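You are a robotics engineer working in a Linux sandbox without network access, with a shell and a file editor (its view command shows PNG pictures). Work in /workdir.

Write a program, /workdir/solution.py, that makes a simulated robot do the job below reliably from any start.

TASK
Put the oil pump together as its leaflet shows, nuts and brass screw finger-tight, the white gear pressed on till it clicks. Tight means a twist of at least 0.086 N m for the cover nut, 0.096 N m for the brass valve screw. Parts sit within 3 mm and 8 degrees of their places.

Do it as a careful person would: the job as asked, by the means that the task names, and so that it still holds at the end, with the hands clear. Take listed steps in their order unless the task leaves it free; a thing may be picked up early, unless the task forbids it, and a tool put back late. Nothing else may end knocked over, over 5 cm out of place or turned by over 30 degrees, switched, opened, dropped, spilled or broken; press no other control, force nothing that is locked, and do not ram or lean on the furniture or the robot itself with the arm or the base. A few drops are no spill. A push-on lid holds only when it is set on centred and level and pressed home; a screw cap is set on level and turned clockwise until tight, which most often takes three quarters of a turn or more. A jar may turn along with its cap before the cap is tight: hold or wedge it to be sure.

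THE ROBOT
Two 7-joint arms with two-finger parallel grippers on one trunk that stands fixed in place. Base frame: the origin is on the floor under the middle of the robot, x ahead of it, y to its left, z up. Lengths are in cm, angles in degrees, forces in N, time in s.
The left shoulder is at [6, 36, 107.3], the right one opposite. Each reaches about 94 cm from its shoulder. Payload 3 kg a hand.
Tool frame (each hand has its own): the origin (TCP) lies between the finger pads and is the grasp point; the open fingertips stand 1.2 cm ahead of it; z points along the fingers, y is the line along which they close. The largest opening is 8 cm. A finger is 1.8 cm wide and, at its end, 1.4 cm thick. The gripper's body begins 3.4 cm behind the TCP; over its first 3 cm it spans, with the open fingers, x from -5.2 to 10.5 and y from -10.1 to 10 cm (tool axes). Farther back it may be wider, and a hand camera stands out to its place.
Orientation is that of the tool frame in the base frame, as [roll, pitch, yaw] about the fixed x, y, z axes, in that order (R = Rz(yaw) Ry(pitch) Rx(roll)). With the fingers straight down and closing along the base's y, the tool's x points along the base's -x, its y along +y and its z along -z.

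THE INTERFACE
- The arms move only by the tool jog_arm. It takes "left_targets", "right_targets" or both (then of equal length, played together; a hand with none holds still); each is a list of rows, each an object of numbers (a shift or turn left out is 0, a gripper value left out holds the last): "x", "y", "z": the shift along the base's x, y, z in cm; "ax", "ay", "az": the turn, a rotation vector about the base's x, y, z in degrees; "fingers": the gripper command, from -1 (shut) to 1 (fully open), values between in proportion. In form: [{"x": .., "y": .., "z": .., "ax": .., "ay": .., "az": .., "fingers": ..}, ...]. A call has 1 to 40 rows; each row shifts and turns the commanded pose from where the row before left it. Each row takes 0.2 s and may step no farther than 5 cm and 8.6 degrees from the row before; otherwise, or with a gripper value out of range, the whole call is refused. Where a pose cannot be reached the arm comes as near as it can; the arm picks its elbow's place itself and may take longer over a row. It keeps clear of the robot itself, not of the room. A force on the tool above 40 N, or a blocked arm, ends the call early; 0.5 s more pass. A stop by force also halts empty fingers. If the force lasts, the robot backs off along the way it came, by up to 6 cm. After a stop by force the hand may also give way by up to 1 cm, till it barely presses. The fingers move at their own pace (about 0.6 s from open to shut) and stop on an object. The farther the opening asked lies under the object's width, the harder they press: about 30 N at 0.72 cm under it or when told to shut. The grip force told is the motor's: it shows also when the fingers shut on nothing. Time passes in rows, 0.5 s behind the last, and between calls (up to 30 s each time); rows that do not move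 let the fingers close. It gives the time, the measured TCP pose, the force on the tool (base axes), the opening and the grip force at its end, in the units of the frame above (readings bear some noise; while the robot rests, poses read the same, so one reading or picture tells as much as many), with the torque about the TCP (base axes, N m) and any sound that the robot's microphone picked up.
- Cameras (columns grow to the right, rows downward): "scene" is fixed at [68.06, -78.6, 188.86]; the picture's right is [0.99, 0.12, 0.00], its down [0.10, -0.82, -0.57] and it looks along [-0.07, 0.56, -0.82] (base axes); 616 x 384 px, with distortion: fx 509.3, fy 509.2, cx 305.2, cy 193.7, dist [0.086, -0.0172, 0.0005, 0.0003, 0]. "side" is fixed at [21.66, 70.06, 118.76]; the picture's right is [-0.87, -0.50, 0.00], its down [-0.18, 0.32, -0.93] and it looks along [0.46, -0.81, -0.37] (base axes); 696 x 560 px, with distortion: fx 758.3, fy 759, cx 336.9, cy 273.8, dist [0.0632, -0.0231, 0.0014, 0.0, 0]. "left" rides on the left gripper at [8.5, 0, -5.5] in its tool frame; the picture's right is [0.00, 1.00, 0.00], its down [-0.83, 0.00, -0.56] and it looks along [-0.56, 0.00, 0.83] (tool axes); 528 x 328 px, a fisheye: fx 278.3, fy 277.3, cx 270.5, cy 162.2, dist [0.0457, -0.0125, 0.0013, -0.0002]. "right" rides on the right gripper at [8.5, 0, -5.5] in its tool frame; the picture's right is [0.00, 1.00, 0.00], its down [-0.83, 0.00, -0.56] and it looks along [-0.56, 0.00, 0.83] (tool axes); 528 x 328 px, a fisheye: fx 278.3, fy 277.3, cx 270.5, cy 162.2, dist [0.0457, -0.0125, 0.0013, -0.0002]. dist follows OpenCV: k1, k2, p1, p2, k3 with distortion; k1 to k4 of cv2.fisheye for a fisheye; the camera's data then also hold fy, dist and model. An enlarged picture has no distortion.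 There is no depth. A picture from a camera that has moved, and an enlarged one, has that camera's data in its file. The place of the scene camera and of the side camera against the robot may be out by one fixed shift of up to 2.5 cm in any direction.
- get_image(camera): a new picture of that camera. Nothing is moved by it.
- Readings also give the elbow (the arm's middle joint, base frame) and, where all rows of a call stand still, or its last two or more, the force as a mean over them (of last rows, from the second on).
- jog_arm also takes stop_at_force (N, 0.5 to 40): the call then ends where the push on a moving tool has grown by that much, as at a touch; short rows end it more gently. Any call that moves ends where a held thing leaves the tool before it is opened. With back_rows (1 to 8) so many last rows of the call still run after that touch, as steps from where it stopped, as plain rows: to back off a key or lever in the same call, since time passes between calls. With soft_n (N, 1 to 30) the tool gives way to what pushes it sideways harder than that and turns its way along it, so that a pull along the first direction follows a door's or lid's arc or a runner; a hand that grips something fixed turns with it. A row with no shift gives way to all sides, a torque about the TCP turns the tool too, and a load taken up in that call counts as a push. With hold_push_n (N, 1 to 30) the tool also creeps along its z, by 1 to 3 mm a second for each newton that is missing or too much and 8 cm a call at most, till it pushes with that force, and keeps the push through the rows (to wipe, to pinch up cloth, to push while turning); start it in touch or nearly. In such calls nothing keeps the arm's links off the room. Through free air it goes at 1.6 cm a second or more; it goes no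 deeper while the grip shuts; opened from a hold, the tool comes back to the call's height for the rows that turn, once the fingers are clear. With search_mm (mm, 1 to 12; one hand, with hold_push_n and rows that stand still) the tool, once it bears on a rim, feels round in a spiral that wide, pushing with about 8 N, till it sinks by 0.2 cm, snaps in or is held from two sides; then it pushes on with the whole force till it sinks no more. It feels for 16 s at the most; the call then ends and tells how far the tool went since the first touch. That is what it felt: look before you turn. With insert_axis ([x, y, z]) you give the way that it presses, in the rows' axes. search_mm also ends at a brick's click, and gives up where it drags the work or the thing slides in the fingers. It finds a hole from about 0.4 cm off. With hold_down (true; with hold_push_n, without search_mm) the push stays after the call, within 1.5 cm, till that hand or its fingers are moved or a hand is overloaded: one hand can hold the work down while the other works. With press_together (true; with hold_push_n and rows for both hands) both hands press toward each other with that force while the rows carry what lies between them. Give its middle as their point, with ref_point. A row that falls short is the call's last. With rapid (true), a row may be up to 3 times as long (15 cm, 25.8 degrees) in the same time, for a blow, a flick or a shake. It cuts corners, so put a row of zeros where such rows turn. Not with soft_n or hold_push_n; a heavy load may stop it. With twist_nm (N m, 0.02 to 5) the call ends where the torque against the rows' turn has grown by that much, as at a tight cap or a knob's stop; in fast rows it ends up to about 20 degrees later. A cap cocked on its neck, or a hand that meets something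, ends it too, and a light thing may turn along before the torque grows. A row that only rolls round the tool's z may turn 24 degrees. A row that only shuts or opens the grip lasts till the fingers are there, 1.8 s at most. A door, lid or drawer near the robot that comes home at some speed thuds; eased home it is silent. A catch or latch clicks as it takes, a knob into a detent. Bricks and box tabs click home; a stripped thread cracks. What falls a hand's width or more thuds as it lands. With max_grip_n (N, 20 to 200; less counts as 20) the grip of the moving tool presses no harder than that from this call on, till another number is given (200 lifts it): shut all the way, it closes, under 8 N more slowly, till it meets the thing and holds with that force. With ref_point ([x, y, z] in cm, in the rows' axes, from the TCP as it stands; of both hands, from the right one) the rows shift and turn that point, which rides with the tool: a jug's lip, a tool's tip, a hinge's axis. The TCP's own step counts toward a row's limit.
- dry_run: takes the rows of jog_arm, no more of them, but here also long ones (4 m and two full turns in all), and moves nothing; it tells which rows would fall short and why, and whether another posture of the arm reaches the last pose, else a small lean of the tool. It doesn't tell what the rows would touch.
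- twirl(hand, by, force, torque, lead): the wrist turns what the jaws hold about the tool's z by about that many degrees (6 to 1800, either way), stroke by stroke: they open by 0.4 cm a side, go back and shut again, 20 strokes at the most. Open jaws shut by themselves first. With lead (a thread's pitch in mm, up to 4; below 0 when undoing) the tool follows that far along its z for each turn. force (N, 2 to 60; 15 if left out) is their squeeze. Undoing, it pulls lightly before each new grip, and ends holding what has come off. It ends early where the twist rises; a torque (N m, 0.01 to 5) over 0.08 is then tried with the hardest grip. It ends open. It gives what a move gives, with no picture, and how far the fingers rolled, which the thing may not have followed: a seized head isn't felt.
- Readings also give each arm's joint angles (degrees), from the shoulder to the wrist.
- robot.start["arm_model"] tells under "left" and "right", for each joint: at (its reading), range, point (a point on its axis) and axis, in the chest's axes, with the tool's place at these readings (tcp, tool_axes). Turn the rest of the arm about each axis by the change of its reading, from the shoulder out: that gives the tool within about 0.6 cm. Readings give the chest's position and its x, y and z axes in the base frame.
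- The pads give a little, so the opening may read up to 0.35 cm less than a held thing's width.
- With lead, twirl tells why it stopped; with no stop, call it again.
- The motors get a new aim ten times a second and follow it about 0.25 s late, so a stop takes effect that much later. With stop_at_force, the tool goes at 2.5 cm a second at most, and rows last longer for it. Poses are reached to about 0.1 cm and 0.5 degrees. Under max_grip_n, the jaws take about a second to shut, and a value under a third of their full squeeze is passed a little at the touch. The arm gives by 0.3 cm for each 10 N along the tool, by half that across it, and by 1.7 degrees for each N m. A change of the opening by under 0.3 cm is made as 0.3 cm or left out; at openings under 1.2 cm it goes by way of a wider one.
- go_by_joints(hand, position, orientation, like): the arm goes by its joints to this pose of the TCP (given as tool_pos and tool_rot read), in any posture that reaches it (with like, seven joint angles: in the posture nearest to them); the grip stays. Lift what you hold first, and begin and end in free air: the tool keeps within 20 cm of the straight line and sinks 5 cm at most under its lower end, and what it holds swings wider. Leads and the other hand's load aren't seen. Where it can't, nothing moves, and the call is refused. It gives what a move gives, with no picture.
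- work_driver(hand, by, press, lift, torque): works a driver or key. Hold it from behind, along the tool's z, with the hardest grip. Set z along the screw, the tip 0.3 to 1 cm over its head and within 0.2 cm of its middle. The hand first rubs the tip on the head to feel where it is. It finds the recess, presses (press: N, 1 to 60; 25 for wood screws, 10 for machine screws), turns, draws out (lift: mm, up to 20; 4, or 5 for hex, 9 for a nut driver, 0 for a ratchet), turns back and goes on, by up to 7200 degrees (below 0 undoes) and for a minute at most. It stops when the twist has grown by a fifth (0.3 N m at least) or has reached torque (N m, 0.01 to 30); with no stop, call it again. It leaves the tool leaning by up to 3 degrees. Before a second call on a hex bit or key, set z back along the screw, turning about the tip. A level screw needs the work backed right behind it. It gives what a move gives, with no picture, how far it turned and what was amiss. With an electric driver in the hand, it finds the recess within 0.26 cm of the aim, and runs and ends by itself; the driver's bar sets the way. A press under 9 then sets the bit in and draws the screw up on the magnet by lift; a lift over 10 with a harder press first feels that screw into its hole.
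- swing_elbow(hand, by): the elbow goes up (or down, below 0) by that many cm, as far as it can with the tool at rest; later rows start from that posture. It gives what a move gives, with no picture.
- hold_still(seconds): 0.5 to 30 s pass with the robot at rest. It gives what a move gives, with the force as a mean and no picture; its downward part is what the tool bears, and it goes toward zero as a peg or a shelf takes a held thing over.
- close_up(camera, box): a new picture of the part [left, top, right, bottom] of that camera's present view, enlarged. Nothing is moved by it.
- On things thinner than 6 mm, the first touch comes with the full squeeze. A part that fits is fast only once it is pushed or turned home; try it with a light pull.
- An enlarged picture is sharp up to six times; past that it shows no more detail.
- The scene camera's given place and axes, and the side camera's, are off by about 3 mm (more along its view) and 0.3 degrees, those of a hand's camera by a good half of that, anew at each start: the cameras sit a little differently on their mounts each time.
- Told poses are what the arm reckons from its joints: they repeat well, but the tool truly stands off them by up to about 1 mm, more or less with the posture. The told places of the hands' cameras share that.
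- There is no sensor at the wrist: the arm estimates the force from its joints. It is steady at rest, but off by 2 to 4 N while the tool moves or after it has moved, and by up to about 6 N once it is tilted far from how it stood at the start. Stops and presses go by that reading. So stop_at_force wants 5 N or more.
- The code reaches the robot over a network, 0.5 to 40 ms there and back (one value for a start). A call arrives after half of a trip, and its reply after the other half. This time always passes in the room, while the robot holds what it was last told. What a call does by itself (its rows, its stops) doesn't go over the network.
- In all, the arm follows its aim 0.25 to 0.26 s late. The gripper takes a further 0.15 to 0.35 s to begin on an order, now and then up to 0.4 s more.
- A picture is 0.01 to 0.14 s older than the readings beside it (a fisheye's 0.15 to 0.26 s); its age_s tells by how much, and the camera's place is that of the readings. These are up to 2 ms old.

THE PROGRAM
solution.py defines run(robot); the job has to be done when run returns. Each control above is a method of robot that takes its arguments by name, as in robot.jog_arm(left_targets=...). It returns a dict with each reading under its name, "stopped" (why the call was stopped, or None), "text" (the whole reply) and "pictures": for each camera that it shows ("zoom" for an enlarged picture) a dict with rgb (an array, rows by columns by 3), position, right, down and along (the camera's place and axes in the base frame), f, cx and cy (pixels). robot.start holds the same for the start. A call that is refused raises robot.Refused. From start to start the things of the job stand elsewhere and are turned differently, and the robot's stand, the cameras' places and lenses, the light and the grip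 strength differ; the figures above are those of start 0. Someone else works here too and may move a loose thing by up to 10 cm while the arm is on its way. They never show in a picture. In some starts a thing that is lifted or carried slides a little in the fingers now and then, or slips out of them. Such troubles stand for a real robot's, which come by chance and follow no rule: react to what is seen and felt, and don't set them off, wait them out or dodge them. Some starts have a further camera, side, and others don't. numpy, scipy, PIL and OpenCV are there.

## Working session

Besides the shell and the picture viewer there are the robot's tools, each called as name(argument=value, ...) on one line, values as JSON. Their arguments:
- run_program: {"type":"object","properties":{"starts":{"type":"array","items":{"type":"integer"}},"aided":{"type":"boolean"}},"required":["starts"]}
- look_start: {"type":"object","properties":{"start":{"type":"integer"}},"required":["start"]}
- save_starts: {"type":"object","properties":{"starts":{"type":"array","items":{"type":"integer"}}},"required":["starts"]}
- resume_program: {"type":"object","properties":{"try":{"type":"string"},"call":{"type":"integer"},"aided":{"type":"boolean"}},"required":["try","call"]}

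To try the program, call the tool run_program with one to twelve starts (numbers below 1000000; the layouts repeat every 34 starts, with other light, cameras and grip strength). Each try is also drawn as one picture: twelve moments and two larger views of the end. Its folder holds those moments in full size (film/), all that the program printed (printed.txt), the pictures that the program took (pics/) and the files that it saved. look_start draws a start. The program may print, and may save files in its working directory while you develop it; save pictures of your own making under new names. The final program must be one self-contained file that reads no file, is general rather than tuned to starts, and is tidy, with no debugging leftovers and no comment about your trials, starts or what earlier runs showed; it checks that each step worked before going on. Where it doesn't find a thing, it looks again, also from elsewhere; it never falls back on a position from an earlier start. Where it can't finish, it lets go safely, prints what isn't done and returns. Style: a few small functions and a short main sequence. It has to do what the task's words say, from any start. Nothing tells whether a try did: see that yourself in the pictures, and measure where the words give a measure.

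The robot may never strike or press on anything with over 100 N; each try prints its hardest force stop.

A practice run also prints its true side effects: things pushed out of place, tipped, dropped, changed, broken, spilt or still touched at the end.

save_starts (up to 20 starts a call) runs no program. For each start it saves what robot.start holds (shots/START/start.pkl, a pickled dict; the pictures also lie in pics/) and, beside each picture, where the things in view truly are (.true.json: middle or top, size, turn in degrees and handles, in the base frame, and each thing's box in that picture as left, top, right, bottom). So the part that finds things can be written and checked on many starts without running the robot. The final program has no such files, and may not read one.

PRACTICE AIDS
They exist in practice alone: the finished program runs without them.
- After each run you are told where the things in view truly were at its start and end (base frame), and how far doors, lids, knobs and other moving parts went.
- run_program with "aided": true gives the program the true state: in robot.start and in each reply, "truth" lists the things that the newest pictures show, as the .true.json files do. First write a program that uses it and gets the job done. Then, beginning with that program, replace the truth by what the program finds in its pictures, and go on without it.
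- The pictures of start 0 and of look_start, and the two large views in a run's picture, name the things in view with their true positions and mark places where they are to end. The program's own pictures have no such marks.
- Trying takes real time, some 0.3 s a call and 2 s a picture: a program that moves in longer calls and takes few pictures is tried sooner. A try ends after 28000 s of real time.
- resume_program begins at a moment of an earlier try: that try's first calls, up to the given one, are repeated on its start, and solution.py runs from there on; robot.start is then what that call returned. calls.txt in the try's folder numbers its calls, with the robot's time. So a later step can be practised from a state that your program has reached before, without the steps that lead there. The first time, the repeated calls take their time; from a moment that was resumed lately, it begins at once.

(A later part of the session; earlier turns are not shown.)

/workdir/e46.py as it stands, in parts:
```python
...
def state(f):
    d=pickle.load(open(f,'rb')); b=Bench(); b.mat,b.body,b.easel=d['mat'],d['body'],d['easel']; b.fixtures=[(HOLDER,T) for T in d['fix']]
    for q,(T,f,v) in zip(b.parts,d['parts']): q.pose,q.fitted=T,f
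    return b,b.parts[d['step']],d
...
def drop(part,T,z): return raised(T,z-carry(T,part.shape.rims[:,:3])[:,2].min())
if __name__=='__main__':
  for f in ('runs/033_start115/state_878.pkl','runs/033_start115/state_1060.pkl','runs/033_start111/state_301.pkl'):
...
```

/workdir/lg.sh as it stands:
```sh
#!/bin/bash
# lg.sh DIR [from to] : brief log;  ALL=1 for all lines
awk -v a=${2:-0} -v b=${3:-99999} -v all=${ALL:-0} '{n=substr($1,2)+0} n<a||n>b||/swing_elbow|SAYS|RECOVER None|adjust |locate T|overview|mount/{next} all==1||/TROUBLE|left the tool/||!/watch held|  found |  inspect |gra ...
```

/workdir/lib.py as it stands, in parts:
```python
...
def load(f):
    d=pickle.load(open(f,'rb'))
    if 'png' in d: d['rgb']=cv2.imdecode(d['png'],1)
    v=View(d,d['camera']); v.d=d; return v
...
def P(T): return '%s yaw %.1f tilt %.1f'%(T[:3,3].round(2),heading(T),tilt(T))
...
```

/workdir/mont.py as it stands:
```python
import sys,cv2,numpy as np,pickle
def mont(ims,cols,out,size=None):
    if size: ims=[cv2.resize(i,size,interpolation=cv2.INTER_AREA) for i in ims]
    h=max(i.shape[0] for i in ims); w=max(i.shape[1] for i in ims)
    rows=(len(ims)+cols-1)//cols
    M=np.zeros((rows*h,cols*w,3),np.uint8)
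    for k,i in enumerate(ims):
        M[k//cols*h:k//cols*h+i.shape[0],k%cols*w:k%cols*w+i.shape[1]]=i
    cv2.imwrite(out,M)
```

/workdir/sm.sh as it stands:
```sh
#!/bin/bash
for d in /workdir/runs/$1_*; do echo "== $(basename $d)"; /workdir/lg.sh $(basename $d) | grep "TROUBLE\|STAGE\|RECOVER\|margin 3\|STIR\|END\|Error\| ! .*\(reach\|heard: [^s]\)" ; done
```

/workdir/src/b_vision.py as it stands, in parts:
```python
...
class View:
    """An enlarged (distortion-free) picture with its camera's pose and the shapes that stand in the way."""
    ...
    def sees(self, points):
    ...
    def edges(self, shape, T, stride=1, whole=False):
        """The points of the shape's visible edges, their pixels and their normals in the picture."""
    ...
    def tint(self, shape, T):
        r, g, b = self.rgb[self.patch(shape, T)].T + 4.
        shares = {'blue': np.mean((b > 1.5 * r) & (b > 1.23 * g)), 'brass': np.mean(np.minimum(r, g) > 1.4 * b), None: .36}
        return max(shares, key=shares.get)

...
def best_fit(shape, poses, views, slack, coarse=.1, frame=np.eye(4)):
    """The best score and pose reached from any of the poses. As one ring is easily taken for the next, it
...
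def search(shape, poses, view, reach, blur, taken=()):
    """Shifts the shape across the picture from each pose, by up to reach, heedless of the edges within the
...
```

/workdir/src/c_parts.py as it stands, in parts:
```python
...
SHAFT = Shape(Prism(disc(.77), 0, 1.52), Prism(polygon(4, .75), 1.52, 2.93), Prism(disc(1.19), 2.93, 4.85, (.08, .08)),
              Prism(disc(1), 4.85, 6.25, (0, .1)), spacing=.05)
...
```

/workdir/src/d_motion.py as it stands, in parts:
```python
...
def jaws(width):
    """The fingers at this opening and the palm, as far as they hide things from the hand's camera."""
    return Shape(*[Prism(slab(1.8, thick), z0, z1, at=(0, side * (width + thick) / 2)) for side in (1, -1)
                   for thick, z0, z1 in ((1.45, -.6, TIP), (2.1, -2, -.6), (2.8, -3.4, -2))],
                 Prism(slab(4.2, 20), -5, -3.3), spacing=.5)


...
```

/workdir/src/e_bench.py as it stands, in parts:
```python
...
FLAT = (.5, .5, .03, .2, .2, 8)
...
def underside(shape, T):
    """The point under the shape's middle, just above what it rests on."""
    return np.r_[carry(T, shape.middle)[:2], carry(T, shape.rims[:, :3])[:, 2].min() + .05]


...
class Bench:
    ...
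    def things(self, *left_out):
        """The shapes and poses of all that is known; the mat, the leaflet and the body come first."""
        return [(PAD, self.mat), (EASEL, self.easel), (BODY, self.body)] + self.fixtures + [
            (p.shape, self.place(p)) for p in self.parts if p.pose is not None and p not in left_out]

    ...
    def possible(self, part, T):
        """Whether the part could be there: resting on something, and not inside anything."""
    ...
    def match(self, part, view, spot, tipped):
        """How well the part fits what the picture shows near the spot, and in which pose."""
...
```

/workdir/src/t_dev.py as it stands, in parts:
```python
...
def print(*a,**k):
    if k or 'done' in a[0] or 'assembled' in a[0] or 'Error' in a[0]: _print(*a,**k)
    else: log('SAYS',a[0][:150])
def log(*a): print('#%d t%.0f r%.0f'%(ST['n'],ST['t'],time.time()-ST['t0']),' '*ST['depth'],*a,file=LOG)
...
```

run_program(starts=[117,118,119,120,121,122,123,124])

```text
start 117: the program ran to its end; ended at 1676 s after 901 calls; force stops 0; side effects: none; picture: runs/038_start117/film.png
truly, at the start (base frame, cm): outer rotor middle [75.0, 24.4, 75.9], turned -55.0 degrees; inner rotor middle [83.4, 25.0, 75.9], turned 39.0 degrees; pump shaft middle [82.0, 31.5, 78.3], turned -90.0 degrees; pump cover middle [69.0, 4.0, 76.0], turned -9.0 degrees; relief plunger middle [75.7, 18.1, 76.1], turned 38.0 degrees; blue relief spring middle [78.4, -7.6, 76.1], turned 11.0 degrees; cover nut middle [69.5, -5.8, 75.7], turned -1.0 degrees; cover nut middle [82.7, -11.6, 75.7], turned -115.0 degrees; white drive gear middle [75.6, -14.0, 75.9], turned -167.0 degrees; brass valve screw middle [86.6, 37.7, 74.9], turned 104.0 degrees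; oil pump body middle [80.7, 5.0, 78.2], turned -90.0 degrees
truly, at the end (base frame, cm): outer rotor middle [78.2, 6.9, 78.5], turned -99.0 degrees; inner rotor middle [78.2, 6.7, 78.5], turned -10.0 degrees; pump shaft middle [78.1, 6.6, 79.5], turned -100.0 degrees; pump cover middle [78.1, 6.7, 80.0], turned -97.0 degrees; relief plunger middle [77.4, 1.7, 77.5], turned -116.0 degrees; blue relief spring middle [77.4, 1.8, 79.3], turned 51.0 degrees; cover nut middle [81.7, 6.2, 80.6], turned -35.0 degrees; cover nut middle [74.5, 7.2, 80.6], turned -104.0 degrees; white drive gear middle [78.1, 6.6, 81.9], turned -160.0 degrees; brass valve screw middle [77.4, 1.7, 81.4], turned 112.0 degrees; bucket tappet middle [53.7, -52.5, 75.1], turned -90.0 degrees; bucket tappet middle [59.5, -52.5, 75.1], turned -90.0 degrees; red exhaust camshaft middle [66.8, -56.5, 77.4], turned -90.0 degrees; camshaft rest middle [71.0, -57.3, 75.5], turned -90.0 degrees; blue inlet camshaft middle [75.2, -56.5, 77.4], turned -90.0 degrees
The oil pump is assembled.

start 118: the program ran to its end; ended at 1410 s after 827 calls; force stops 0; side effects: none; picture: runs/038_start118/film.png
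truly, at the start (base frame, cm): outer rotor middle [70.6, 15.0, 75.9], turned -72.0 degrees; inner rotor middle [61.7, 13.9, 75.9], turned 24.0 degrees; pump shaft middle [72.0, 21.5, 78.3], turned -90.0 degrees; pump cover middle [71.0, -18.8, 76.0], turned -86.0 degrees; relief plunger middle [76.7, 28.7, 74.9], turned 50.0 degrees; blue relief spring middle [58.0, 19.5, 76.1], turned -109.0 degrees; cover nut middle [65.4, 7.0, 75.7], turned 41.0 degrees; cover nut middle [70.0, -42.4, 74.5], turned -147.0 degrees; white drive gear middle [60.7, -25.4, 75.9], turned 168.0 degrees; brass valve screw middle [81.9, 21.7, 74.9], turned -178.0 degrees; oil pump body middle [70.7, -5.0, 78.2], turned -90.0 degrees; oil pump leaflet middle [87.8, -5.8, 87.3], turned -91.0 degrees
truly, at the end (base frame, cm): outer rotor middle [70.9, -4.3, 78.5], turned -94.0 degrees; inner rotor middle [70.8, -4.6, 78.5], turned -5.0 degrees; pump shaft middle [70.8, -4.5, 79.5], turned -94.0 degrees; pump cover middle [70.9, -4.5, 80.0], turned -95.0 degrees; relief plunger middle [70.4, -9.5, 77.5], turned -43.0 degrees; blue relief spring middle [70.4, -9.6, 79.3], turned -69.0 degrees; cover nut middle [74.4, -4.9, 80.6], turned 52.0 degrees; cover nut middle [67.2, -4.3, 80.6], turned -129.0 degrees; white drive gear middle [70.8, -4.5, 81.9], turned 160.0 degrees; brass valve screw middle [70.4, -9.5, 81.4], turned -175.0 degrees; bucket tappet middle [43.7, -62.5, 75.1], turned -90.0 degrees; bucket tappet middle [49.5, -62.5, 75.1], turned -90.0 degrees; red exhaust camshaft middle [56.8, -66.5, 77.4], turned -90.0 degrees; blue inlet camshaft middle [65.2, -66.5, 77.4], turned -90.0 degrees; camshaft rest middle [61.0, -67.3, 75.5], turned -90.0 degrees
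The oil pump is assembled.

start 119: the program ran to its end; ended at 1283 s after 712 calls; force stops 0; side effects: none; picture: runs/038_start119/film.png
truly, at the start (base frame, cm): outer rotor middle [64.9, 23.5, 74.7], turned -169.0 degrees; inner rotor middle [64.6, -3.3, 75.9], turned -153.0 degrees; pump shaft middle [77.0, 16.5, 78.3], turned -90.0 degrees; pump cover middle [72.3, -32.7, 76.0], turned 14.0 degrees; relief plunger middle [71.6, 4.3, 76.1], turned 45.0 degrees; blue relief spring middle [69.3, 0.7, 76.1], turned -86.0 degrees; cover nut middle [66.8, -8.3, 75.7], turned 142.0 degrees; cover nut middle [85.3, -39.5, 74.5], turned 101.0 degrees; white drive gear middle [65.0, -14.5, 75.9], turned 81.0 degrees; brass valve screw middle [73.4, 11.4, 76.1], turned 109.0 degrees; oil pump body middle [75.7, -10.0, 78.2], turned -90.0 degrees; oil pump leaflet middle [93.1, -10.0, 87.3], turned -90.0 degrees
truly, at the end (base frame, cm): outer rotor middle [75.7, -9.1, 78.5], turned -91.0 degrees; inner rotor middle [75.8, -9.4, 78.5], turned 179.0 degrees; pump shaft middle [75.7, -9.3, 79.5], turned -91.0 degrees; pump cover middle [75.8, -9.3, 80.0], turned 90.0 degrees; relief plunger middle [75.7, -14.4, 77.5], turned 94.0 degrees; blue relief spring middle [75.7, -14.4, 79.3], turned -30.0 degrees; cover nut middle [72.1, -9.3, 80.6], turned 104.0 degrees; cover nut middle [79.3, -9.4, 80.6], turned 54.0 degrees; white drive gear middle [75.7, -9.3, 81.9], turned 84.0 degrees; brass valve screw middle [75.7, -14.4, 81.4], turned 129.0 degrees; bucket tappet middle [48.7, -67.5, 75.1], turned -90.0 degrees; bucket tappet middle [54.5, -67.5, 75.1], turned -90.0 degrees; red exhaust camshaft middle [61.8, -71.5, 77.4],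 turned -90.0 degrees
The oil pump is assembled.

start 120: the program ran to its end; ended at 1782 s after 973 calls; force stops 0; side effects: none; picture: runs/038_start120/film.png
truly, at the start (base frame, cm): outer rotor middle [80.5, 20.1, 74.7], turned -94.0 degrees; inner rotor middle [89.1, 13.3, 74.7], turned -14.0 degrees; pump shaft middle [82.0, 11.5, 78.3], turned -90.0 degrees; pump cover middle [70.9, -49.0, 75.5], turned 55.0 degrees; relief plunger middle [75.7, 20.1, 74.9], turned -93.0 degrees; blue relief spring middle [75.7, 2.5, 76.1], turned 45.0 degrees; cover nut middle [79.2, -29.1, 75.7], turned 80.0 degrees; cover nut middle [65.9, -7.2, 74.5], turned -60.0 degrees; white drive gear middle [84.3, -43.2, 75.9], turned -37.0 degrees; brass valve screw middle [72.5, 9.3, 76.1], turned 133.0 degrees; oil pump body middle [80.7, -15.0, 78.2], turned -90.0 degrees
truly, at the end (base frame, cm): outer rotor middle [80.7, -14.1, 78.5], turned -19.0 degrees; inner rotor middle [80.8, -14.3, 78.5], turned -1.0 degrees; pump shaft middle [80.7, -14.3, 79.5], turned -92.0 degrees; pump cover middle [80.8, -14.4, 80.0], turned 90.0 degrees; relief plunger middle [80.7, -19.4, 77.5], turned -68.0 degrees; blue relief spring middle [80.7, -19.3, 79.3], turned 98.0 degrees; cover nut middle [77.1, -14.3, 80.6], turned 42.0 degrees; cover nut middle [84.3, -14.4, 80.6], turned -67.0 degrees; white drive gear middle [80.7, -14.3, 81.9], turned -36.0 degrees; brass valve screw middle [80.7, -19.3, 81.4], turned -161.0 degrees; bucket tappet middle [53.7, -72.5, 75.1], turned -90.0 degrees; bucket tappet middle [59.5, -72.5, 75.1], turned -90.0 degrees
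The oil pump is assembled.

start 121: the program ran to its end; ended at 1299 s after 700 calls; force stops 0; side effects: none; picture: runs/038_start121/film.png
truly, at the start (base frame, cm): outer rotor middle [87.0, 20.8, 74.7], turned -77.0 degrees; inner rotor middle [72.4, 21.5, 75.9], turned 133.0 degrees; pump shaft middle [77.0, 21.5, 78.3], turned -90.0 degrees; pump cover middle [75.6, -38.7, 75.5], turned 134.0 degrees; relief plunger middle [71.3, 28.9, 74.9], turned -165.0 degrees; blue relief spring middle [68.6, 6.1, 76.1], turned -80.0 degrees; cover nut middle [77.0, -27.3, 75.7], turned 97.0 degrees; cover nut middle [67.5, -14.7, 75.7], turned 71.0 degrees; white drive gear middle [73.5, -19.6, 75.9], turned -80.0 degrees; brass valve screw middle [64.5, 1.1, 76.1], turned -169.0 degrees; oil pump body middle [75.7, -5.0, 78.2], turned -90.0 degrees; oil pump leaflet middle [93.1, -5.4, 87.3], turned -88.0 degrees
truly, at the end (base frame, cm): outer rotor middle [75.9, -4.1, 78.5], turned -91.0 degrees; inner rotor middle [75.9, -4.3, 78.5], turned 88.0 degrees; pump shaft middle [75.9, -4.3, 79.5], turned -92.0 degrees; pump cover middle [75.9, -4.3, 80.0], turned -91.0 degrees; relief plunger middle [75.7, -9.3, 77.5], turned 163.0 degrees; blue relief spring middle [75.8, -9.3, 79.3], turned -24.0 degrees; cover nut middle [79.5, -4.4, 80.6], turned 116.0 degrees; cover nut middle [72.3, -4.2, 80.6], turned 46.0 degrees; white drive gear middle [75.9, -4.3, 81.9], turned -98.0 degrees; brass valve screw middle [75.7, -9.3, 81.4], turned -101.0 degrees; bucket tappet middle [48.7, -62.5, 75.1], turned -90.0 degrees; bucket tappet middle [54.5, -62.5, 75.1], turned -90.0 degrees; red exhaust camshaft middle [61.8, -66.5, 77.4],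 turned -90.0 degrees; blue inlet camshaft middle [70.2, -66.5, 77.4], turned -90.0 degrees; camshaft rest middle [66.0, -67.3, 75.5], turned -90.0 degrees
The oil pump is assembled.

start 122: the program ran to its end; ended at 1290 s after 702 calls; force stops 0; side effects: none; picture: runs/038_start122/film.png
truly, at the start (base frame, cm): outer rotor middle [70.3, 11.1, 75.9], turned -84.0 degrees; inner rotor middle [78.1, 10.0, 75.9], turned 5.0 degrees; pump shaft middle [77.0, 21.5, 78.3], turned -90.0 degrees; pump cover middle [73.5, -19.2, 76.0], turned 111.0 degrees; relief plunger middle [74.8, 30.1, 74.9], turned -48.0 degrees; blue relief spring middle [69.7, 5.4, 76.1], turned 115.0 degrees; cover nut middle [72.7, -42.0, 74.5], turned -141.0 degrees; cover nut middle [67.8, -26.1, 75.7], turned 51.0 degrees; white drive gear middle [63.0, -19.1, 75.9], turned -24.0 degrees; brass valve screw middle [77.7, 16.5, 76.1], turned -96.0 degrees; oil pump body middle [75.7, -5.0, 78.2], turned -90.0 degrees
truly, at the end (base frame, cm): outer rotor middle [75.7, -4.3, 78.5], turned -91.0 degrees; inner rotor middle [75.7, -4.6, 78.5], turned -1.0 degrees; pump shaft middle [75.7, -4.6, 79.5], turned -91.0 degrees; pump cover middle [75.7, -4.6, 80.0], turned 90.0 degrees; relief plunger middle [75.7, -9.6, 77.5], turned -112.0 degrees; blue relief spring middle [75.7, -9.6, 79.3], turned 60.0 degrees; cover nut middle [79.3, -4.6, 80.6], turned -126.0 degrees; cover nut middle [72.1, -4.5, 80.6], turned 44.0 degrees; white drive gear middle [75.7, -4.6, 81.9], turned -21.0 degrees; brass valve screw middle [75.7, -9.6, 81.4], turned -131.0 degrees; bucket tappet middle [48.7, -62.5, 75.1], turned -90.0 degrees; bucket tappet middle [54.5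, -62.5, 75.1], turned -90.0 degrees; red exhaust camshaft middle [61.8, -66.5, 77.4], turned -90.0 degrees; blue inlet camshaft middle [70.2, -66.5, 77.4], turned -90.0 degrees; camshaft rest middle [66.0, -67.3, 75.5], turned -90.0 degrees
The oil pump is assembled.

start 123: the program ran to its end; ended at 1325 s after 722 calls; force stops 0; side effects: none; picture: runs/038_start123/film.png
truly, at the start (base frame, cm): outer rotor middle [64.1, -8.5, 75.9], turned 146.0 degrees; inner rotor middle [74.7, -22.7, 75.9], turned 3.0 degrees; pump shaft middle [77.0, 16.5, 78.3], turned -90.0 degrees; pump cover middle [64.0, -30.9, 76.0], turned -177.0 degrees; relief plunger middle [83.6, 21.1, 74.9], turned -167.0 degrees; blue relief spring middle [71.8, 15.8, 76.1], turned -157.0 degrees; cover nut middle [70.8, -38.5, 75.7], turned 28.0 degrees; cover nut middle [79.0, -36.4, 75.7], turned -69.0 degrees; white drive gear middle [73.0, -29.4, 75.9], turned -36.0 degrees; brass valve screw middle [78.7, 9.2, 76.1], turned 125.0 degrees; oil pump body middle [75.7, -10.0, 78.2], turned -90.0 degrees; oil pump leaflet middle [93.9, -8.1, 87.3], turned -90.0 degrees
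truly, at the end (base frame, cm): outer rotor middle [75.6, -9.0, 78.5], turned -163.0 degrees; inner rotor middle [75.6, -9.3, 78.5], turned -2.0 degrees; pump shaft middle [75.6, -9.2, 79.5], turned -91.0 degrees; pump cover middle [75.6, -9.3, 80.0], turned -91.0 degrees; relief plunger middle [75.4, -14.3, 77.5], turned 131.0 degrees; blue relief spring middle [75.4, -14.3, 79.3], turned -130.0 degrees; cover nut middle [72.0, -9.1, 80.6], turned -17.0 degrees; cover nut middle [79.2, -9.4, 80.6], turned -66.0 degrees; white drive gear middle [75.6, -9.2, 81.9], turned -37.0 degrees; brass valve screw middle [75.4, -14.3, 81.4], turned 179.0 degrees; bucket tappet middle [48.7, -67.5, 75.1], turned -90.0 degrees; bucket tappet middle [54.5, -67.5, 75.1], turned -90.0 degrees; red exhaust camshaft middle [61.8, -71.5, 77.4], turned -90.0 degrees
The oil pump is assembled.

start 124: the program ran to its end; ended at 1512 s after 940 calls; force stops 0; side effects: none; picture: runs/038_start124/film.png
truly, at the start (base frame, cm): outer rotor middle [84.7, 21.6, 74.7], turned -72.0 degrees; inner rotor middle [69.2, 12.8, 75.9], turned 151.0 degrees; pump shaft middle [77.0, 21.5, 78.3], turned -90.0 degrees; pump cover middle [73.0, -30.1, 76.0], turned -32.0 degrees; relief plunger middle [75.9, 13.4, 76.1], turned 141.0 degrees; blue relief spring middle [66.7, 17.5, 76.1], turned 108.0 degrees; cover nut middle [72.9, -18.0, 75.7], turned 134.0 degrees; cover nut middle [85.9, -30.8, 74.5], turned -160.0 degrees; white drive gear middle [66.4, -17.5, 75.9], turned 30.0 degrees; brass valve screw middle [72.0, 21.3, 76.1], turned 94.0 degrees; oil pump body middle [75.7, -5.0, 78.2], turned -90.0 degrees; oil pump leaflet middle [93.3, -3.7, 87.3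], turned -90.0 degrees
truly, at the end (base frame, cm): outer rotor middle [75.5, -3.8, 78.5], turned -91.0 degrees; inner rotor middle [75.5, -4.1, 78.5], turned 89.0 degrees; pump shaft middle [75.5, -4.1, 79.5], turned -91.0 degrees; pump cover middle [75.5, -4.0, 80.0], turned -91.0 degrees; relief plunger middle [75.9, 13.4, 76.1], turned 141.0 degrees; blue relief spring middle [66.7, 17.5, 76.1], turned 108.0 degrees; cover nut middle [71.9, -4.0, 80.6], turned 117.0 degrees; cover nut middle [84.9, -25.6, 74.8], turned 172.0 degrees; white drive gear middle [66.4, -17.5, 75.9], turned 30.0 degrees; brass valve screw middle [72.0, 21.3, 76.1], turned 94.0 degrees; bucket tappet middle [48.7, -62.5, 75.1], turned -90.0 degrees; bucket tappet middle [54.5, -62.5, 75.1], turned -90.0 degrees; red exhaust camshaft middle [61.8, -66.5, 77.4], turned -90.0 degrees; blue inlet camshaft middle [70.2, -66.5, 77.4], turned -90.0 degrees; camshaft rest middle [66.0, -67.3, 75.5], turned -90.0 degrees
Not done: cover nut, drive gear, relief plunger, relief spring, valve screw
```

```bash
cd /workdir; ./sm.sh 038 | cut -c1-200 | head -80
```

```text
== 038_start117
#554 t1006 TROUBLE in put_in the left hand was stopped: stopped in row 5 (left hand): the held thing left the tool
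#554 t1006 RECOVER relief plunger 0.0
#633 t1117 plan 36.4 left STAGE t90 w1.9 [78.75 15.11 76.85] y-90 l0 > [77.47 20.83 76.75] y90 l5 margin 7
#642 t1142 TROUBLE in grasp the left hand was stopped: stopped in row 5 (left hand): the held thing left the tool
#642 t1142 RECOVER relief plunger 1.06
#713 t1270 plan 26.0 left STAGE t20 w1.2 [74.79 14.88 76.69] y-3 l25 > [75.5 24.58 76.92] y90 l45 margin 7
#901 t1676 END 389 MB cpu 348
== 038_start118
#164 t159 TROUBLE in put_in the left hand was stopped: stopped in row 3 (left hand): the held thing left the tool
#164 t159 RECOVER outer rotor 0.0
#228 t284 TROUBLE in grasp the right hand was stopped: stopped in row 5 (right hand): the held thing left the tool
#228 t284 RECOVER cover 0.0
#697 t1122 STIR foot [ 0.02 -4.94 5.64] h50.1 t0.3 [4.6, 0.0, 2.1]
#827 t1410 END 391 MB cpu 269
== 038_start119
#712 t1283 END 378 MB cpu 233
== 038_start120
#145 t176 plan 4.7 left STAGE t0 w4.2 [80.42 20.15 75.86] y-49 l5 > [73.36 -1.87 77.05] y0 l5 margin 7
#178 t262 plan 17.2 left STAGE t0 w2.8 [88.61 13.27 75.96] y1 l25 > [77.03 6.95 77.17] y-0 l25 margin 7
#217 t343 TROUBLE in inspect the shaft is not where it was
#302 t459 TROUBLE in inspect the shaft is not where it was
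#372 t572 TROUBLE in inspect the shaft is not where it was
#804 t1407 plan 3.2 left STAGE t0 w1.2 [75.59 20.09 76.21] y2 l5 > [77.28 7.21 77.4 ] y0 l5 margin 7
#973 t1782 END 404 MB cpu 963
== 038_start121
#161 t218 STIR foot [0.05 0.23 3.52] h-18.0 t0.1 [3.6, -2.9, 2.2]
#250 t369 STIR foot [-3.73 -0.02 5.79] h39.9 t0.2 [-3.0, 0.2, -1.2]
#700 t1299 END 387 MB cpu 382
== 038_start122
#702 t1290 END 362 MB cpu 235
== 038_start123
#722 t1326 END 355 MB cpu 213
== 038_start124
#373 t576 TROUBLE in put_in the right hand was stopped: stopped in row 6 (right hand): the held thing left the tool
#373 t576 RECOVER cover nut 0.0
#460 t702 TROUBLE in fetch there is no way to take the cover nut
#536 t859 TROUBLE in fetch there is no way to take the cover nut
#618 t984 TROUBLE in fetch there is no way to take the cover nut
#703 t1108 TROUBLE in fetch there is no way to take the cover nut
#776 t1198 TROUBLE in fetch there is no way to take the cover nut
#856 t1345 TROUBLE in fetch there is no way to take the cover nut
#936 t1491 TROUBLE in fetch there is no way to take the cover nut
#940 t1512 END 418 MB cpu 1225
```

```bash
cd /workdir; grep -nE "====|TROUBLE|found cover nut|plan |set down|HANDED|second cover|inspect cover|grasped|SAYS" runs/038_start124/log.txt | sed -n '1,200p' | cut -c1-190 | tail -70
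```

```text
61:#211 t257 r683    grasped w 2.31 two-view [ 0.014  0.011 -0.012] 0.74
68:#224 t279 r714  ==== step 4 cover nut tries 0
69:#224 t279 r716    plan 5.3 right direct w1.3 [ 72.98 -17.99  76.68] y14 l0 > [72.12 -4.16 81.62] y20 l0 margin 7
70:#228 t286 r720    inspect cover nut [ 72.94 -17.95  75.2 ] h43.6 t0.1 [-0.038  0.031  0.019] True 0.67
71:#234 t294 r725    grasped w 1.26 two-view [-0.011 -0.042  0.019] 0.78
96:#363 t559 r1057  ==== step 5 cover nut tries 0
97:#363 t559 r1057    plan 9.2 right direct w1.3 [ 85.79 -30.92  75.63] y19 l10 > [78.93 -4.19 81.71] y19 l10 margin 7
98:#367 t567 r1061    inspect cover nut [ 85.96 -30.85  74.07] h49.5 t0.1 [-0.022  0.008  0.034] True 0.62
99:#372 t575 r1066    grasped w 1.24 two-view [ 0.028  0.025 -0.032] 0.76
101:#373 t576 r1067    TROUBLE in put_in the right hand was stopped: stopped in row 6 (right hand): the held thing left the tool; the commanded pose is now the measured one
102:#373 t576 r1067  SAYS cover nut: the right hand was stopped: stopped in row 6 (right hand): the held thing left the tool; the commanded pose is now the measured one
108:#445 t660 r1283    second cover nut [ 84.81 -26.12  74.85] h123.2 t91.9 > [ 84.85 -26.11  74.82] h107.7 t92.2 0.54
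109:#449 t678 r1293    second cover nut [82.51 15.31 75.89] h15.4 t56.6 > [83.4  15.59 74.5 ] h18.2 t56.9 0.00
110:#452 t687 r1301    second cover nut [73.05 -5.92 77.41] h-112.4 t107.4 > [73.19 -5.86 77.05] h-120.4 t106.7 0.00
111:#456 t694 r1309    second cover nut [72.23 -1.66 77.63] h126.2 t128.8 > [72.25 -1.7  77.56] h116.3 t128.6 0.26
112:#460 t702 r1317    second cover nut [82.46 17.11 75.88] h-7.3 t55.4 > [83.23 16.57 74.65] h-8.1 t56.1 0.00
113:#460 t702 r1323   found cover nut [ 84.85 -26.11  74.82] h107.7 t92.2 0.62
118:#460 t702 r1323  ==== step 5 cover nut tries 1
119:#460 t702 r1328     TROUBLE in fetch there is no way to take the cover nut
120:#460 t702 r1328  SAYS cover nut: there is no way to take the cover nut
128:#521 t810 r1619    second cover nut [ 84.75 -26.1   74.86] h72.2 t93.1 > [ 84.88 -26.1   74.8 ] h112.0 t92.2 0.42
129:#525 t818 r1626    second cover nut [80.13 -2.94 81.  ] h-96.9 t86.5 > [80.62 -3.01 80.62] h-104.3 t86.1 0.20
130:#529 t836 r1635    second cover nut [83.39 17.5  76.05] h-47.8 t88.2 > [82.51 17.59 76.85] h-50.8 t88.0 0.00
131:#533 t853 r1648    second cover nut [80.14 -9.04 77.71] h-137.7 t136.9 > [81.09 -8.69 76.74] h-141.2 t131.6 0.00
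132:#536 t859 r1655    second cover nut [72.76 -7.59 77.33] h-53.9 t99.4 > [73.23 -7.31 76.77] h-40.3 t98.9 0.00
133:#536 t859 r1659   found cover nut [ 84.88 -26.1   74.8 ] h112.0 t92.2 0.55
138:#536 t859 r1659  ==== step 5 cover nut tries 2
139:#536 t859 r1662     TROUBLE in fetch there is no way to take the cover nut
140:#536 t859 r1662  SAYS cover nut: there is no way to take the cover nut
146:#604 t952 r1903    second cover nut [ 84.88 -26.13  74.85] h107.6 t91.7 > [ 84.97 -26.05  74.66] h107.2 t90.6 0.38
147:#608 t959 r1909    second cover nut [ 84.81 -26.07  74.85] h103.1 t90.5 > [ 85.03 -26.18  74.61] h106.3 t92.8 0.44
148:#611 t967 r1916    second cover nut [81.63  1.33 77.63] h-138.0 t123.8 > [82.25  1.61 76.7 ] h-137.2 t123.7 0.15
149:#614 t975 r1923    second cover nut [ 84.81 -26.07  74.85] h105.0 t90.6 > [ 84.88 -26.12  74.75] h104.3 t92.1 0.50
150:#618 t984 r1929    second cover nut [81.61  0.09 77.64] h-157.2 t123.9 > [81.66  0.04 77.58] h-153.2 t124.1 0.17
151:#618 t984 r1934   found cover nut [ 84.88 -26.12  74.75] h104.3 t92.1 0.50
156:#618 t984 r1934  ==== step 5 cover nut tries 3
157:#618 t984 r1936     TROUBLE in fetch there is no way to take the cover nut
158:#618 t984 r1936  SAYS cover nut: there is no way to take the cover nut
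164:#690 t1068 r2164    second cover nut [77.52 -1.98 81.4 ] h-165.2 t130.3 > [78.17 -1.41 80.62] h-166.9 t130.6 0.22
165:#693 t1074 r2170    second cover nut [81.89 14.99 75.82] h-0.9 t50.0 > [81.99 14.79 75.72] h50.5 t49.9 0.24
166:#696 t1080 r2176    second cover nut [81.94 15.82 75.83] h1.0 t50.2 > [82.1  15.72 75.64] h-3.7 t50.3 0.26
167:#700 t1098 r2185    second cover nut [ 84.82 -26.08  74.85] h109.0 t91.4 > [ 84.86 -26.1   74.81] h108.8 t92.1 0.53
168:#703 t1108 r2192    second cover nut [60.27  3.1  74.84] h-138.0 t86.9 > [60.2   2.98 73.51] h-135.9 t86.9 0.00
169:#703 t1108 r2194   found cover nut [ 84.86 -26.1   74.81] h108.8 t92.1 0.53
174:#703 t1108 r2194  ==== step 5 cover nut tries 4
175:#703 t1108 r2197     TROUBLE in fetch there is no way to take the cover nut
176:#703 t1108 r2197  SAYS cover nut: there is no way to take the cover nut
183:#776 t1198 r2371    second cover nut [ 84.83 -26.12  74.85] h102.0 t91.8 > [ 84.84 -26.12  74.83] h105.4 t92.3 0.56
184:#776 t1198 r2374   found cover nut [ 84.84 -26.12  74.83] h105.4 t92.3 0.70
189:#776 t1198 r2374  ==== step 5 cover nut tries 5
190:#776 t1198 r2377     TROUBLE in fetch there is no way to take the cover nut
191:#776 t1198 r2377  SAYS cover nut: there is no way to take the cover nut
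200:#840 t1292 r2538    second cover nut [ 83.4  -25.88  76.05] h126.3 t94.5 > [ 84.68 -26.1   74.95] h74.7 t92.4 0.37
201:#843 t1300 r2545    second cover nut [80.22  2.98 77.72] h-147.4 t136.2 > [80.28  2.3  77.65] h-142.6 t135.9 0.26
203:#847 t1309 r2551    second cover nut [71.32 -2.65 77.53] h165.1 t113.8 > [71.18 -2.6  77.63] h172.5 t122.0 0.23
205:#852 t1327 r2561    second cover nut [81.83 15.78 75.76] h0.8 t44.3 > [82.99 15.5  74.65] h-0.6 t44.1 0.16
206:#856 t1345 r2570    second cover nut [79.54 -3.11 81.01] h116.1 t92.8 > [79.83 -3.17 80.51] h119.6 t93.1 0.16
207:#856 t1345 r2573   found cover nut [ 84.68 -26.1   74.95] h74.7 t92.4 0.37
212:#856 t1345 r2573  ==== step 5 cover nut tries 6
213:#856 t1345 r2576     TROUBLE in fetch there is no way to take the cover nut
214:#856 t1345 r2576  SAYS cover nut: there is no way to take the cover nut
221:#920 t1438 r2753    second cover nut [ 84.87 -26.1   74.86] h102.2 t91.8 > [ 84.82 -26.12  74.83] h102.7 t92.5 0.42
222:#925 t1457 r2762    second cover nut [83.3  16.53 74.74] h3.2 t63.5 > [83.75 16.37 73.85] h-0.0 t63.0 0.00
223:#929 t1475 r2771    second cover nut [ 83.51 -22.5   74.73] h43.7 t62.7 > [ 84.12 -22.51  73.68] h45.0 t56.6 0.00
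224:#933 t1483 r2777    second cover nut [81.59 -1.13 77.6 ] h-126.1 t124.0 > [81.91 -1.38 77.13] h-114.6 t123.9 0.15
225:#936 t1491 r2784    second cover nut [ 84.81 -26.09  74.85] h108.0 t90.8 > [ 84.81 -26.11  74.84] h100.1 t92.2 0.45
226:#936 t1491 r2789   found cover nut [ 84.81 -26.11  74.84] h100.1 t92.2 0.45
231:#936 t1491 r2789  ==== step 5 cover nut tries 7
232:#936 t1491 r2791     TROUBLE in fetch there is no way to take the cover nut
233:#936 t1491 r2791  SAYS cover nut: there is no way to take the cover nut
```

```bash
cd /workdir; grep -E "shaft" runs/038_start120/log.txt | cut -c1-170; ls runs/038_start124/ | grep -E "^04[4-6]|state"; cat m.py
```

```text
#82 t92 r568   found shaft [81.94 11.48 75.21] h89.9 t0.2 0.61
#145 t176 r835   found shaft [81.97 11.48 75.2 ] h0.3 t0.2 0.62
#214 t338 r932  ==== step 2 shaft tries 0
#217 t343 r941     TROUBLE in inspect the shaft is not where it was
#217 t343 r941  SAYS shaft: the shaft is not where it was
#299 t435 r1234   found shaft [81.94 11.53 75.22] h85.4 t0.4 0.72
#299 t435 r1235  ==== step 2 shaft tries 1
#302 t459 r1248     TROUBLE in inspect the shaft is not where it was
#302 t459 r1248  SAYS shaft: the shaft is not where it was
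#369 t549 r1589   found shaft [81.93 11.48 75.2 ] h90.8 t0.2 0.64
#369 t549 r1589  ==== step 2 shaft tries 2
#372 t572 r1604     TROUBLE in inspect the shaft is not where it was
#372 t572 r1604  SAYS shaft: the shaft is not where it was
#446 t664 r1889   found shaft [81.95 11.51 75.22] h-3.3 t0.4 0.71
#446 t664 r1889  ==== step 2 shaft tries 3
#449 t686 r1897    inspect shaft [81.85 11.51 75.16] h0.1 t0.3 [-0.092  0.003 -0.058] True 0.57
0445_82_second.jpg
0445_82_second.pkl
0449_83_second.jpg
0449_83_second.pkl
0452_84_second.jpg
0452_84_second.pkl
0456_85_second.jpg
0456_85_second.pkl
0460_86_second.jpg
0460_86_second.pkl
0460_87_found.jpg
0460_87_found.pkl
0460_88_found.jpg
0460_88_found.pkl
0460_89_found.jpg
0460_89_found.pkl
0460_90_found.jpg
0460_90_found.pkl
0460_91_found.jpg
0460_91_found.pkl
0460_92_trouble.jpg
0460_92_trouble.pkl
0464_93_wide.jpg
0464_93_wide.pkl
state_141.pkl
state_162.pkl
state_183.pkl
state_202.pkl
state_224.pkl
state_363.pkl
state_460.pkl
state_536.pkl
state_618.pkl
state_703.pkl
state_776.pkl
state_856.pkl
state_936.pkl
import sys,glob,os
from mont import *
cols,d=int(sys.argv[1]),sys.argv[2]
fs=[]
for p in sys.argv[3:]: fs+=sorted(glob.glob(f'runs/{d}/{p}*.jpg'))
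ims=[]
for f in fs:
    i=cv2.imread(f); cv2.putText(i,f.split('/')[-1][:-4],(4,16),0,.55,(0,255,255),1); ims.append(i)
sz=int(os.environ.get('SZ',500))
mont(ims,cols,'v/a.png',(sz,sz))
```

```bash
cd /workdir; ls runs/038_start120/ | grep -E "trouble|0449"; mkdir -p runs/tmp; rm -f runs/tmp/*; cp runs/038_start120/*trouble.jpg runs/038_start120/0449*inspect.jpg runs/038_start124/0445_82_second.jpg runs/038_start124/0464_93_wide.jpg runs/tmp/; SZ=500 python3 m.py 3 tmp 0
```

```text
0217_49_trouble.jpg
0217_49_trouble.pkl
0302_65_trouble.jpg
0302_65_trouble.pkl
0372_81_trouble.jpg
0372_81_trouble.pkl
0449_97_inspect.jpg
0449_97_inspect.pkl
```

View /workdir/v/a.png

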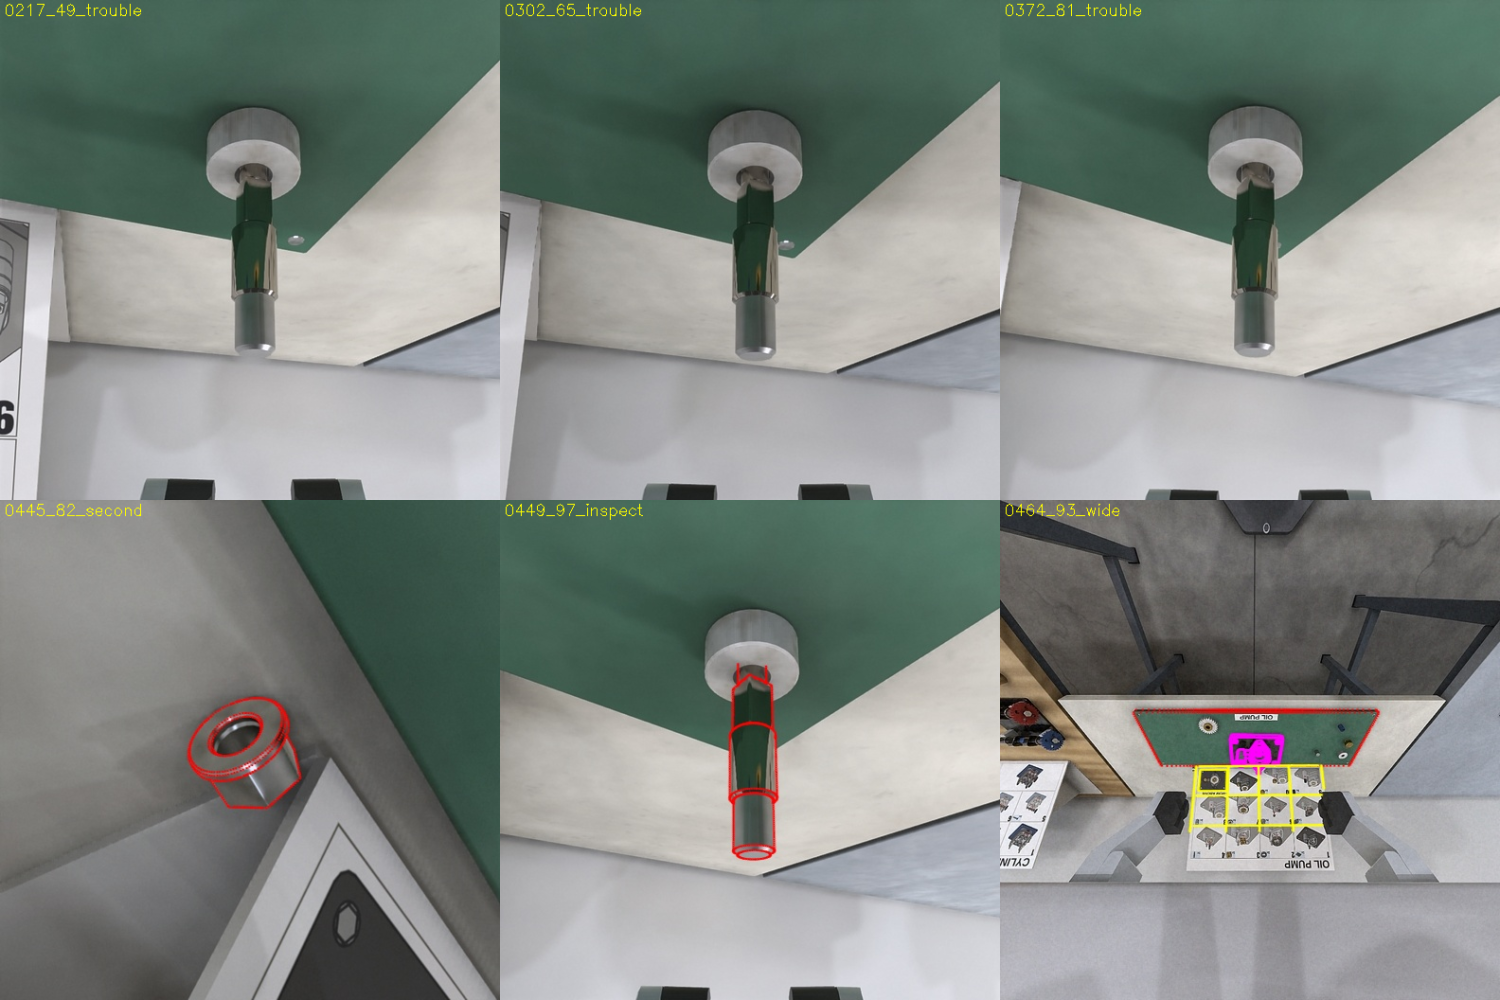

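```bash
cd /workdir; cat lib.py; cat > e49.py <<'E'
exec(open("e46.py").read().split("if __name__")[0])
for st,tr in (('214','0217_49'),('299','0302_65'),('369','0372_81'),('446','0449_97')):
    b,part,d=state(f'runs/038_start120/state_{st}.pkl')
    f=glob.glob(f'runs/038_start120/{tr}*.pkl')[0]; k=pickle.load(open(f,'rb'))
    v=View(dict(rgb=cv2.imdecode(k['png'],1),f=k['f'],cx=k['cx'],cy=k['cy']),k['camera'],[(jaws(1.7),k['tool'])]+b.things(part))
    old=part.pose
    print(st,P(old),[P(T) for _,T in b.fixtures], 'easel',P(b.easel),'mat',P(b.mat))
    s,T=b.match(part,v,underside(SHAFT,old),False); print('  match',s,T is not None and P(T))
    s,T=best_fit(SHAFT,[old],[v],FLAT,.2); print('  fit',s,P(T),b.possible(part,T),v.tint(SHAFT,T), v.sees(v.edges(SHAFT,T,whole=True)[0]).mean())
E
python3 e49.py
```

```text
import os; os.environ['OMP_NUM_THREADS']='1'; os.environ['OPENBLAS_NUM_THREADS']='1'
import pickle,glob,time,sys
for _p in os.environ.get('SRC','a_geom b_vision c_parts c2_list d_motion e_bench f_plan g_job').split(): exec(open(f'/workdir/src/{_p}.py').read())
np.set_printoptions(precision=3, suppress=True, linewidth=170)
from mont import mont
def load(f):
    d=pickle.load(open(f,'rb'))
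    if 'png' in d: d['rgb']=cv2.imdecode(d['png'],1)
    v=View(d,d['camera']); v.d=d; return v
def overlay(view,items,k=1,col=(0,0,255)):
    im=cv2.resize(view.rgb[:,:,::-1],None,fx=k,fy=k,interpolation=cv2.INTER_CUBIC)
    for shape,T in items:
        px=view.edges(shape,T)[1]
        for u in px: cv2.circle(im,tuple(np.rint(((u+.5)*k-.5)*8).astype(int).tolist()),5,col,-1,cv2.LINE_AA,3)
    return im
def P(T): return '%s yaw %.1f tilt %.1f'%(T[:3,3].round(2),heading(T),tilt(T))
def ortho(view,z,x0,x1,y0,y1,k):
    X,Y=np.meshgrid(np.arange(x1,x0,-1/k),np.arange(y1,y0,-1/k),indexing='ij')
    px=view.pixels(np.stack([X,Y,np.full_like(X,z)],-1)).astype(np.float32)
    return cv2.remap(view.rgb[:,:,::-1].copy(),px,None,cv2.INTER_CUBIC)
214 [81.97 11.48 75.2 ] yaw 0.3 tilt 0.2 ['[81.97 11.48 75.2 ] yaw 0.3 tilt 0.2'] easel [ 88.25 -14.97  73.97] yaw 0.7 tilt 0.1 mat [ 77.13 -15.23  75.18] yaw 0.2 tilt 0.1
  match 0.15517442078030874 [79.55 10.92 75.19] yaw 9.0 tilt 0.1
  fit 0.5163616796044184 [81.73 11.49 75.12] yaw 3.0 tilt 0.1 True None 0.8894389438943895
299 [81.94 11.53 75.22] yaw 85.4 tilt 0.4 ['[81.94 11.53 75.22] yaw 85.4 tilt 0.4'] easel [ 88.41 -14.97  73.98] yaw 0.1 tilt 0.1 mat [ 77.45 -14.86  75.19] yaw 0.0 tilt 0.1
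  match 0.12786126474632217 [79.65 10.79 75.19] yaw 84.6 tilt 0.1
  fit 0.5352608015200215 [81.77 11.52 75.14] yaw 93.5 tilt 0.4 True None 0.8943894389438944
369 [81.93 11.48 75.2 ] yaw 90.8 tilt 0.2 ['[81.93 11.48 75.2 ] yaw 90.8 tilt 0.2'] easel [ 88.49 -14.96  73.98] yaw 0.1 tilt 0.1 mat [ 77.45 -14.92  75.19] yaw 0.0 tilt 0.1
  match 0.14073387620846342 [81.27 12.25 75.19] yaw 43.9 tilt 0.4
  fit 0.555748570365442 [81.79 11.48 75.13] yaw 95.7 tilt 0.2 True None 0.8962108731466227
446 [81.95 11.51 75.22] yaw -3.3 tilt 0.4 ['[81.95 11.51 75.22] yaw -3.3 tilt 0.4'] easel [ 88.47 -14.96  73.97] yaw 0.1 tilt 0.2 mat [ 77.47 -14.98  75.19] yaw 0.1 tilt 0.1
  match 0.24422883128076234 [87.89 16.43 74.01] yaw 33.0 tilt 0.0
  fit 0.5688014196877803 [81.85 11.5  75.16] yaw 3.7 tilt 0.4 True None 0.9028006589785832
```

```bash
cd /workdir; cat > e50.py <<'E'
import re,glob
for f in sorted(glob.glob('runs/0[23]*/log.txt')):
    if f[5:8] in('036','037'): continue
    L=open(f).read().split('\n'); part=None; g=None
    for i,l in enumerate(L):
        m=re.search(r'==== step \d+ (.*) tries',l)
        if m: part=m[1]
        if 'inspect '+str(part) in l: ins=re.search(r'\[[^\]]*\]',l)[0]
        if '   ! ' in l and 'left the tool' in l:
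            at=re.search(r'\[[^\]]*\]',l)[0]
            nxt=[x for x in L[i:i+120] if 'found '+part in x or 'CONFIRM' in x]
            tr=[x for x in L[i:i+4] if 'TROUBLE' in x]
            print(f[5:-8],part,'from',ins,'tool',at,tr and tr[0].split('TROUBLE in ')[1].split()[0],'>',nxt and re.sub(r'.*(found [a-z ]*|CONFIRM)','',nxt[0])[:50])
E
python3 e50.py
```

```text
025_start0 drive gear from [ 63.27 -32.11  75.29] tool [63.29, -32.16, 79.27] grasp > [ 63.3  -32.1   75.22] h5.4 t0.1 0.76
025_start7 drive gear from [ 78.98 -40.63  75.26] tool [78.95, -40.67, 79.15] grasp > [ 78.91 -40.48  75.25] h2.9 t0.0 0.78
028_start36 drive gear from [68.8  -3.94 75.32] tool [68.71, -3.86, 79.19] grasp > [68.88 -3.77 75.22] h-2.7 t0.0 0.76
028_start36 valve screw from [91.85 31.61 74.02] tool [79.72, -0.01, 83.81] resists > []
028_start36 valve screw from [91.85 31.61 74.02] tool [79.75, -0.09, 83.81] resists > []
028_start36 valve screw from [91.85 31.61 74.02] tool [79.89, -0.16, 83.79] resists > []
028_start36 valve screw from [91.85 31.61 74.02] tool [79.76, 0.09, 83.8] resists > []
028_start36 valve screw from [91.85 31.61 74.02] tool [79.64, -0.2, 83.8] resists > []
028_start49 valve screw from [86.61 37.66 73.97] tool [80.55, 1.22, 83.9] resists > []
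028_start49 valve screw from [86.61 37.66 73.97] tool [80.63, 0.33, 83.82] resists > []
028_start49 valve screw from [86.61 37.66 73.97] tool [80.78, 0.23, 83.8] resists > []
028_start49 valve screw from [86.61 37.66 73.97] tool [80.82, 0.32, 83.74] resists > []
028_start49 valve screw from [86.61 37.66 73.97] tool [80.27, 0.83, 83.82] resists > []
028_start49 valve screw from [86.61 37.66 73.97] tool [80.15, 0.77, 83.84] resists > []
028_start58 valve screw from [69.76  8.58 75.28] tool [68.46, 3.02, 84.48] put_in > None False
028_start64 valve screw from [85.91 35.69 74.03] tool [80.07, -5.06, 83.83] resists > []
028_start64 valve screw from [85.91 35.69 74.03] tool [80.02, -5.09, 83.81] resists > []
028_start64 valve screw from [85.91 35.69 74.03] tool [79.82, -5.11, 83.82] resists > []
028_start64 valve screw from [85.91 35.69 74.03] tool [79.9, -5.1, 83.83] resists > []
028_start64 valve screw from [85.91 35.69 74.03] tool [79.91, -5.11, 83.83] resists > []
028_start64 valve screw from [85.91 35.69 74.03] tool [79.97, -5.15, 83.82] resists > []
028_start65 outer rotor from [64.15 28.36 73.97] tool [70.87, -4.17, 81.8] put_in > None False
031_start58 shaft from [66.9  21.59 75.18] tool [67.03, 21.59, 83.79] grasp > [66.86 21.6  75.21] h76.0 t0.4 0.68
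031_start58 cover nut from [ 68.48 -27.79  75.21] tool [63.18, -7.99, 85.15] put_in > [ 50.73 -16.49  74.01] h35.2 t0.1 0.64
031_start65 drive gear from [ 61.32 -24.26  75.32] tool [66.22, -13.65, 83.71] put_in > [ 64.92 -16.32  75.24] h2.7 t0.0 0.76
032_start109 outer rotor from [75.55  8.18 75.25] tool [79.63, -10.81, 83.96] put_in > [79.19 -4.26 75.18] h2.3 t0.2 0.70
033_start111 cover from [ 63.07 -26.41  75.19] tool [69.46, -7.43, 86.01] put_in > [ 67.98 -18.08  76.88] h80.5 t179.1 0.73
033_start112 cover nut from [ 92.49 -37.93  73.94] tool [89.85, -31.47, 85.1] put_in > [ 91.07 -34.5   74.  ] h-0.2 t0.1 0.59
033_start115 drive gear from [ 72.72 -43.66  74.02] tool [76.36, -27.15, 82.57] put_in > [ 76.91 -30.98  75.23] h6.4 t0.1 0.80
033_start115 valve screw from [83.22  1.92 75.27] tool [82.88, 1.63, 80.05] grasp > [83.63  0.32 76.11] h-52.3 t89.3 0.40
035_start115 valve screw from [83.68  0.3  76.08] tool [83.49, -0.27, 79.82] grasp > [81.42  0.25 76.12] h-86.9 t90.5 0.58
035_start115 valve screw from [75.63  9.21 75.21] tool [76.77, 2.32, 82.07] put_in > [81.53  6.11 75.98] h81.7 t89.5 0.40
038_start117 relief plunger from [75.76 18.13 75.19] tool [77.61, 11.16, 84.36] put_in > [77.86 15.22 75.92] h-9.6 t91.0 0.68
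038_start117 relief plunger from [77.88 15.22 75.89] tool [78.67, 15.21, 79.38] grasp > [76.11 14.82 75.77] h166.1 t89.8 0.57
038_start118 outer rotor from [70.53 14.97 75.17] tool [70.62, -3.96, 81.23] put_in >  True [0.   0.26 2.57] h-17.9 t0.0
038_start118 cover from [ 70.95 -18.76  75.22] tool [70.85, -18.77, 79.84] grasp > [ 70.94 -19.18  75.15] h2.2 t0.2 0.72
038_start124 cover nut from [ 85.96 -30.85  74.07] tool [83.93, -23.65, 82.26] put_in > [ 84.85 -26.11  74.82] h107.7 t92.2 0.62
```

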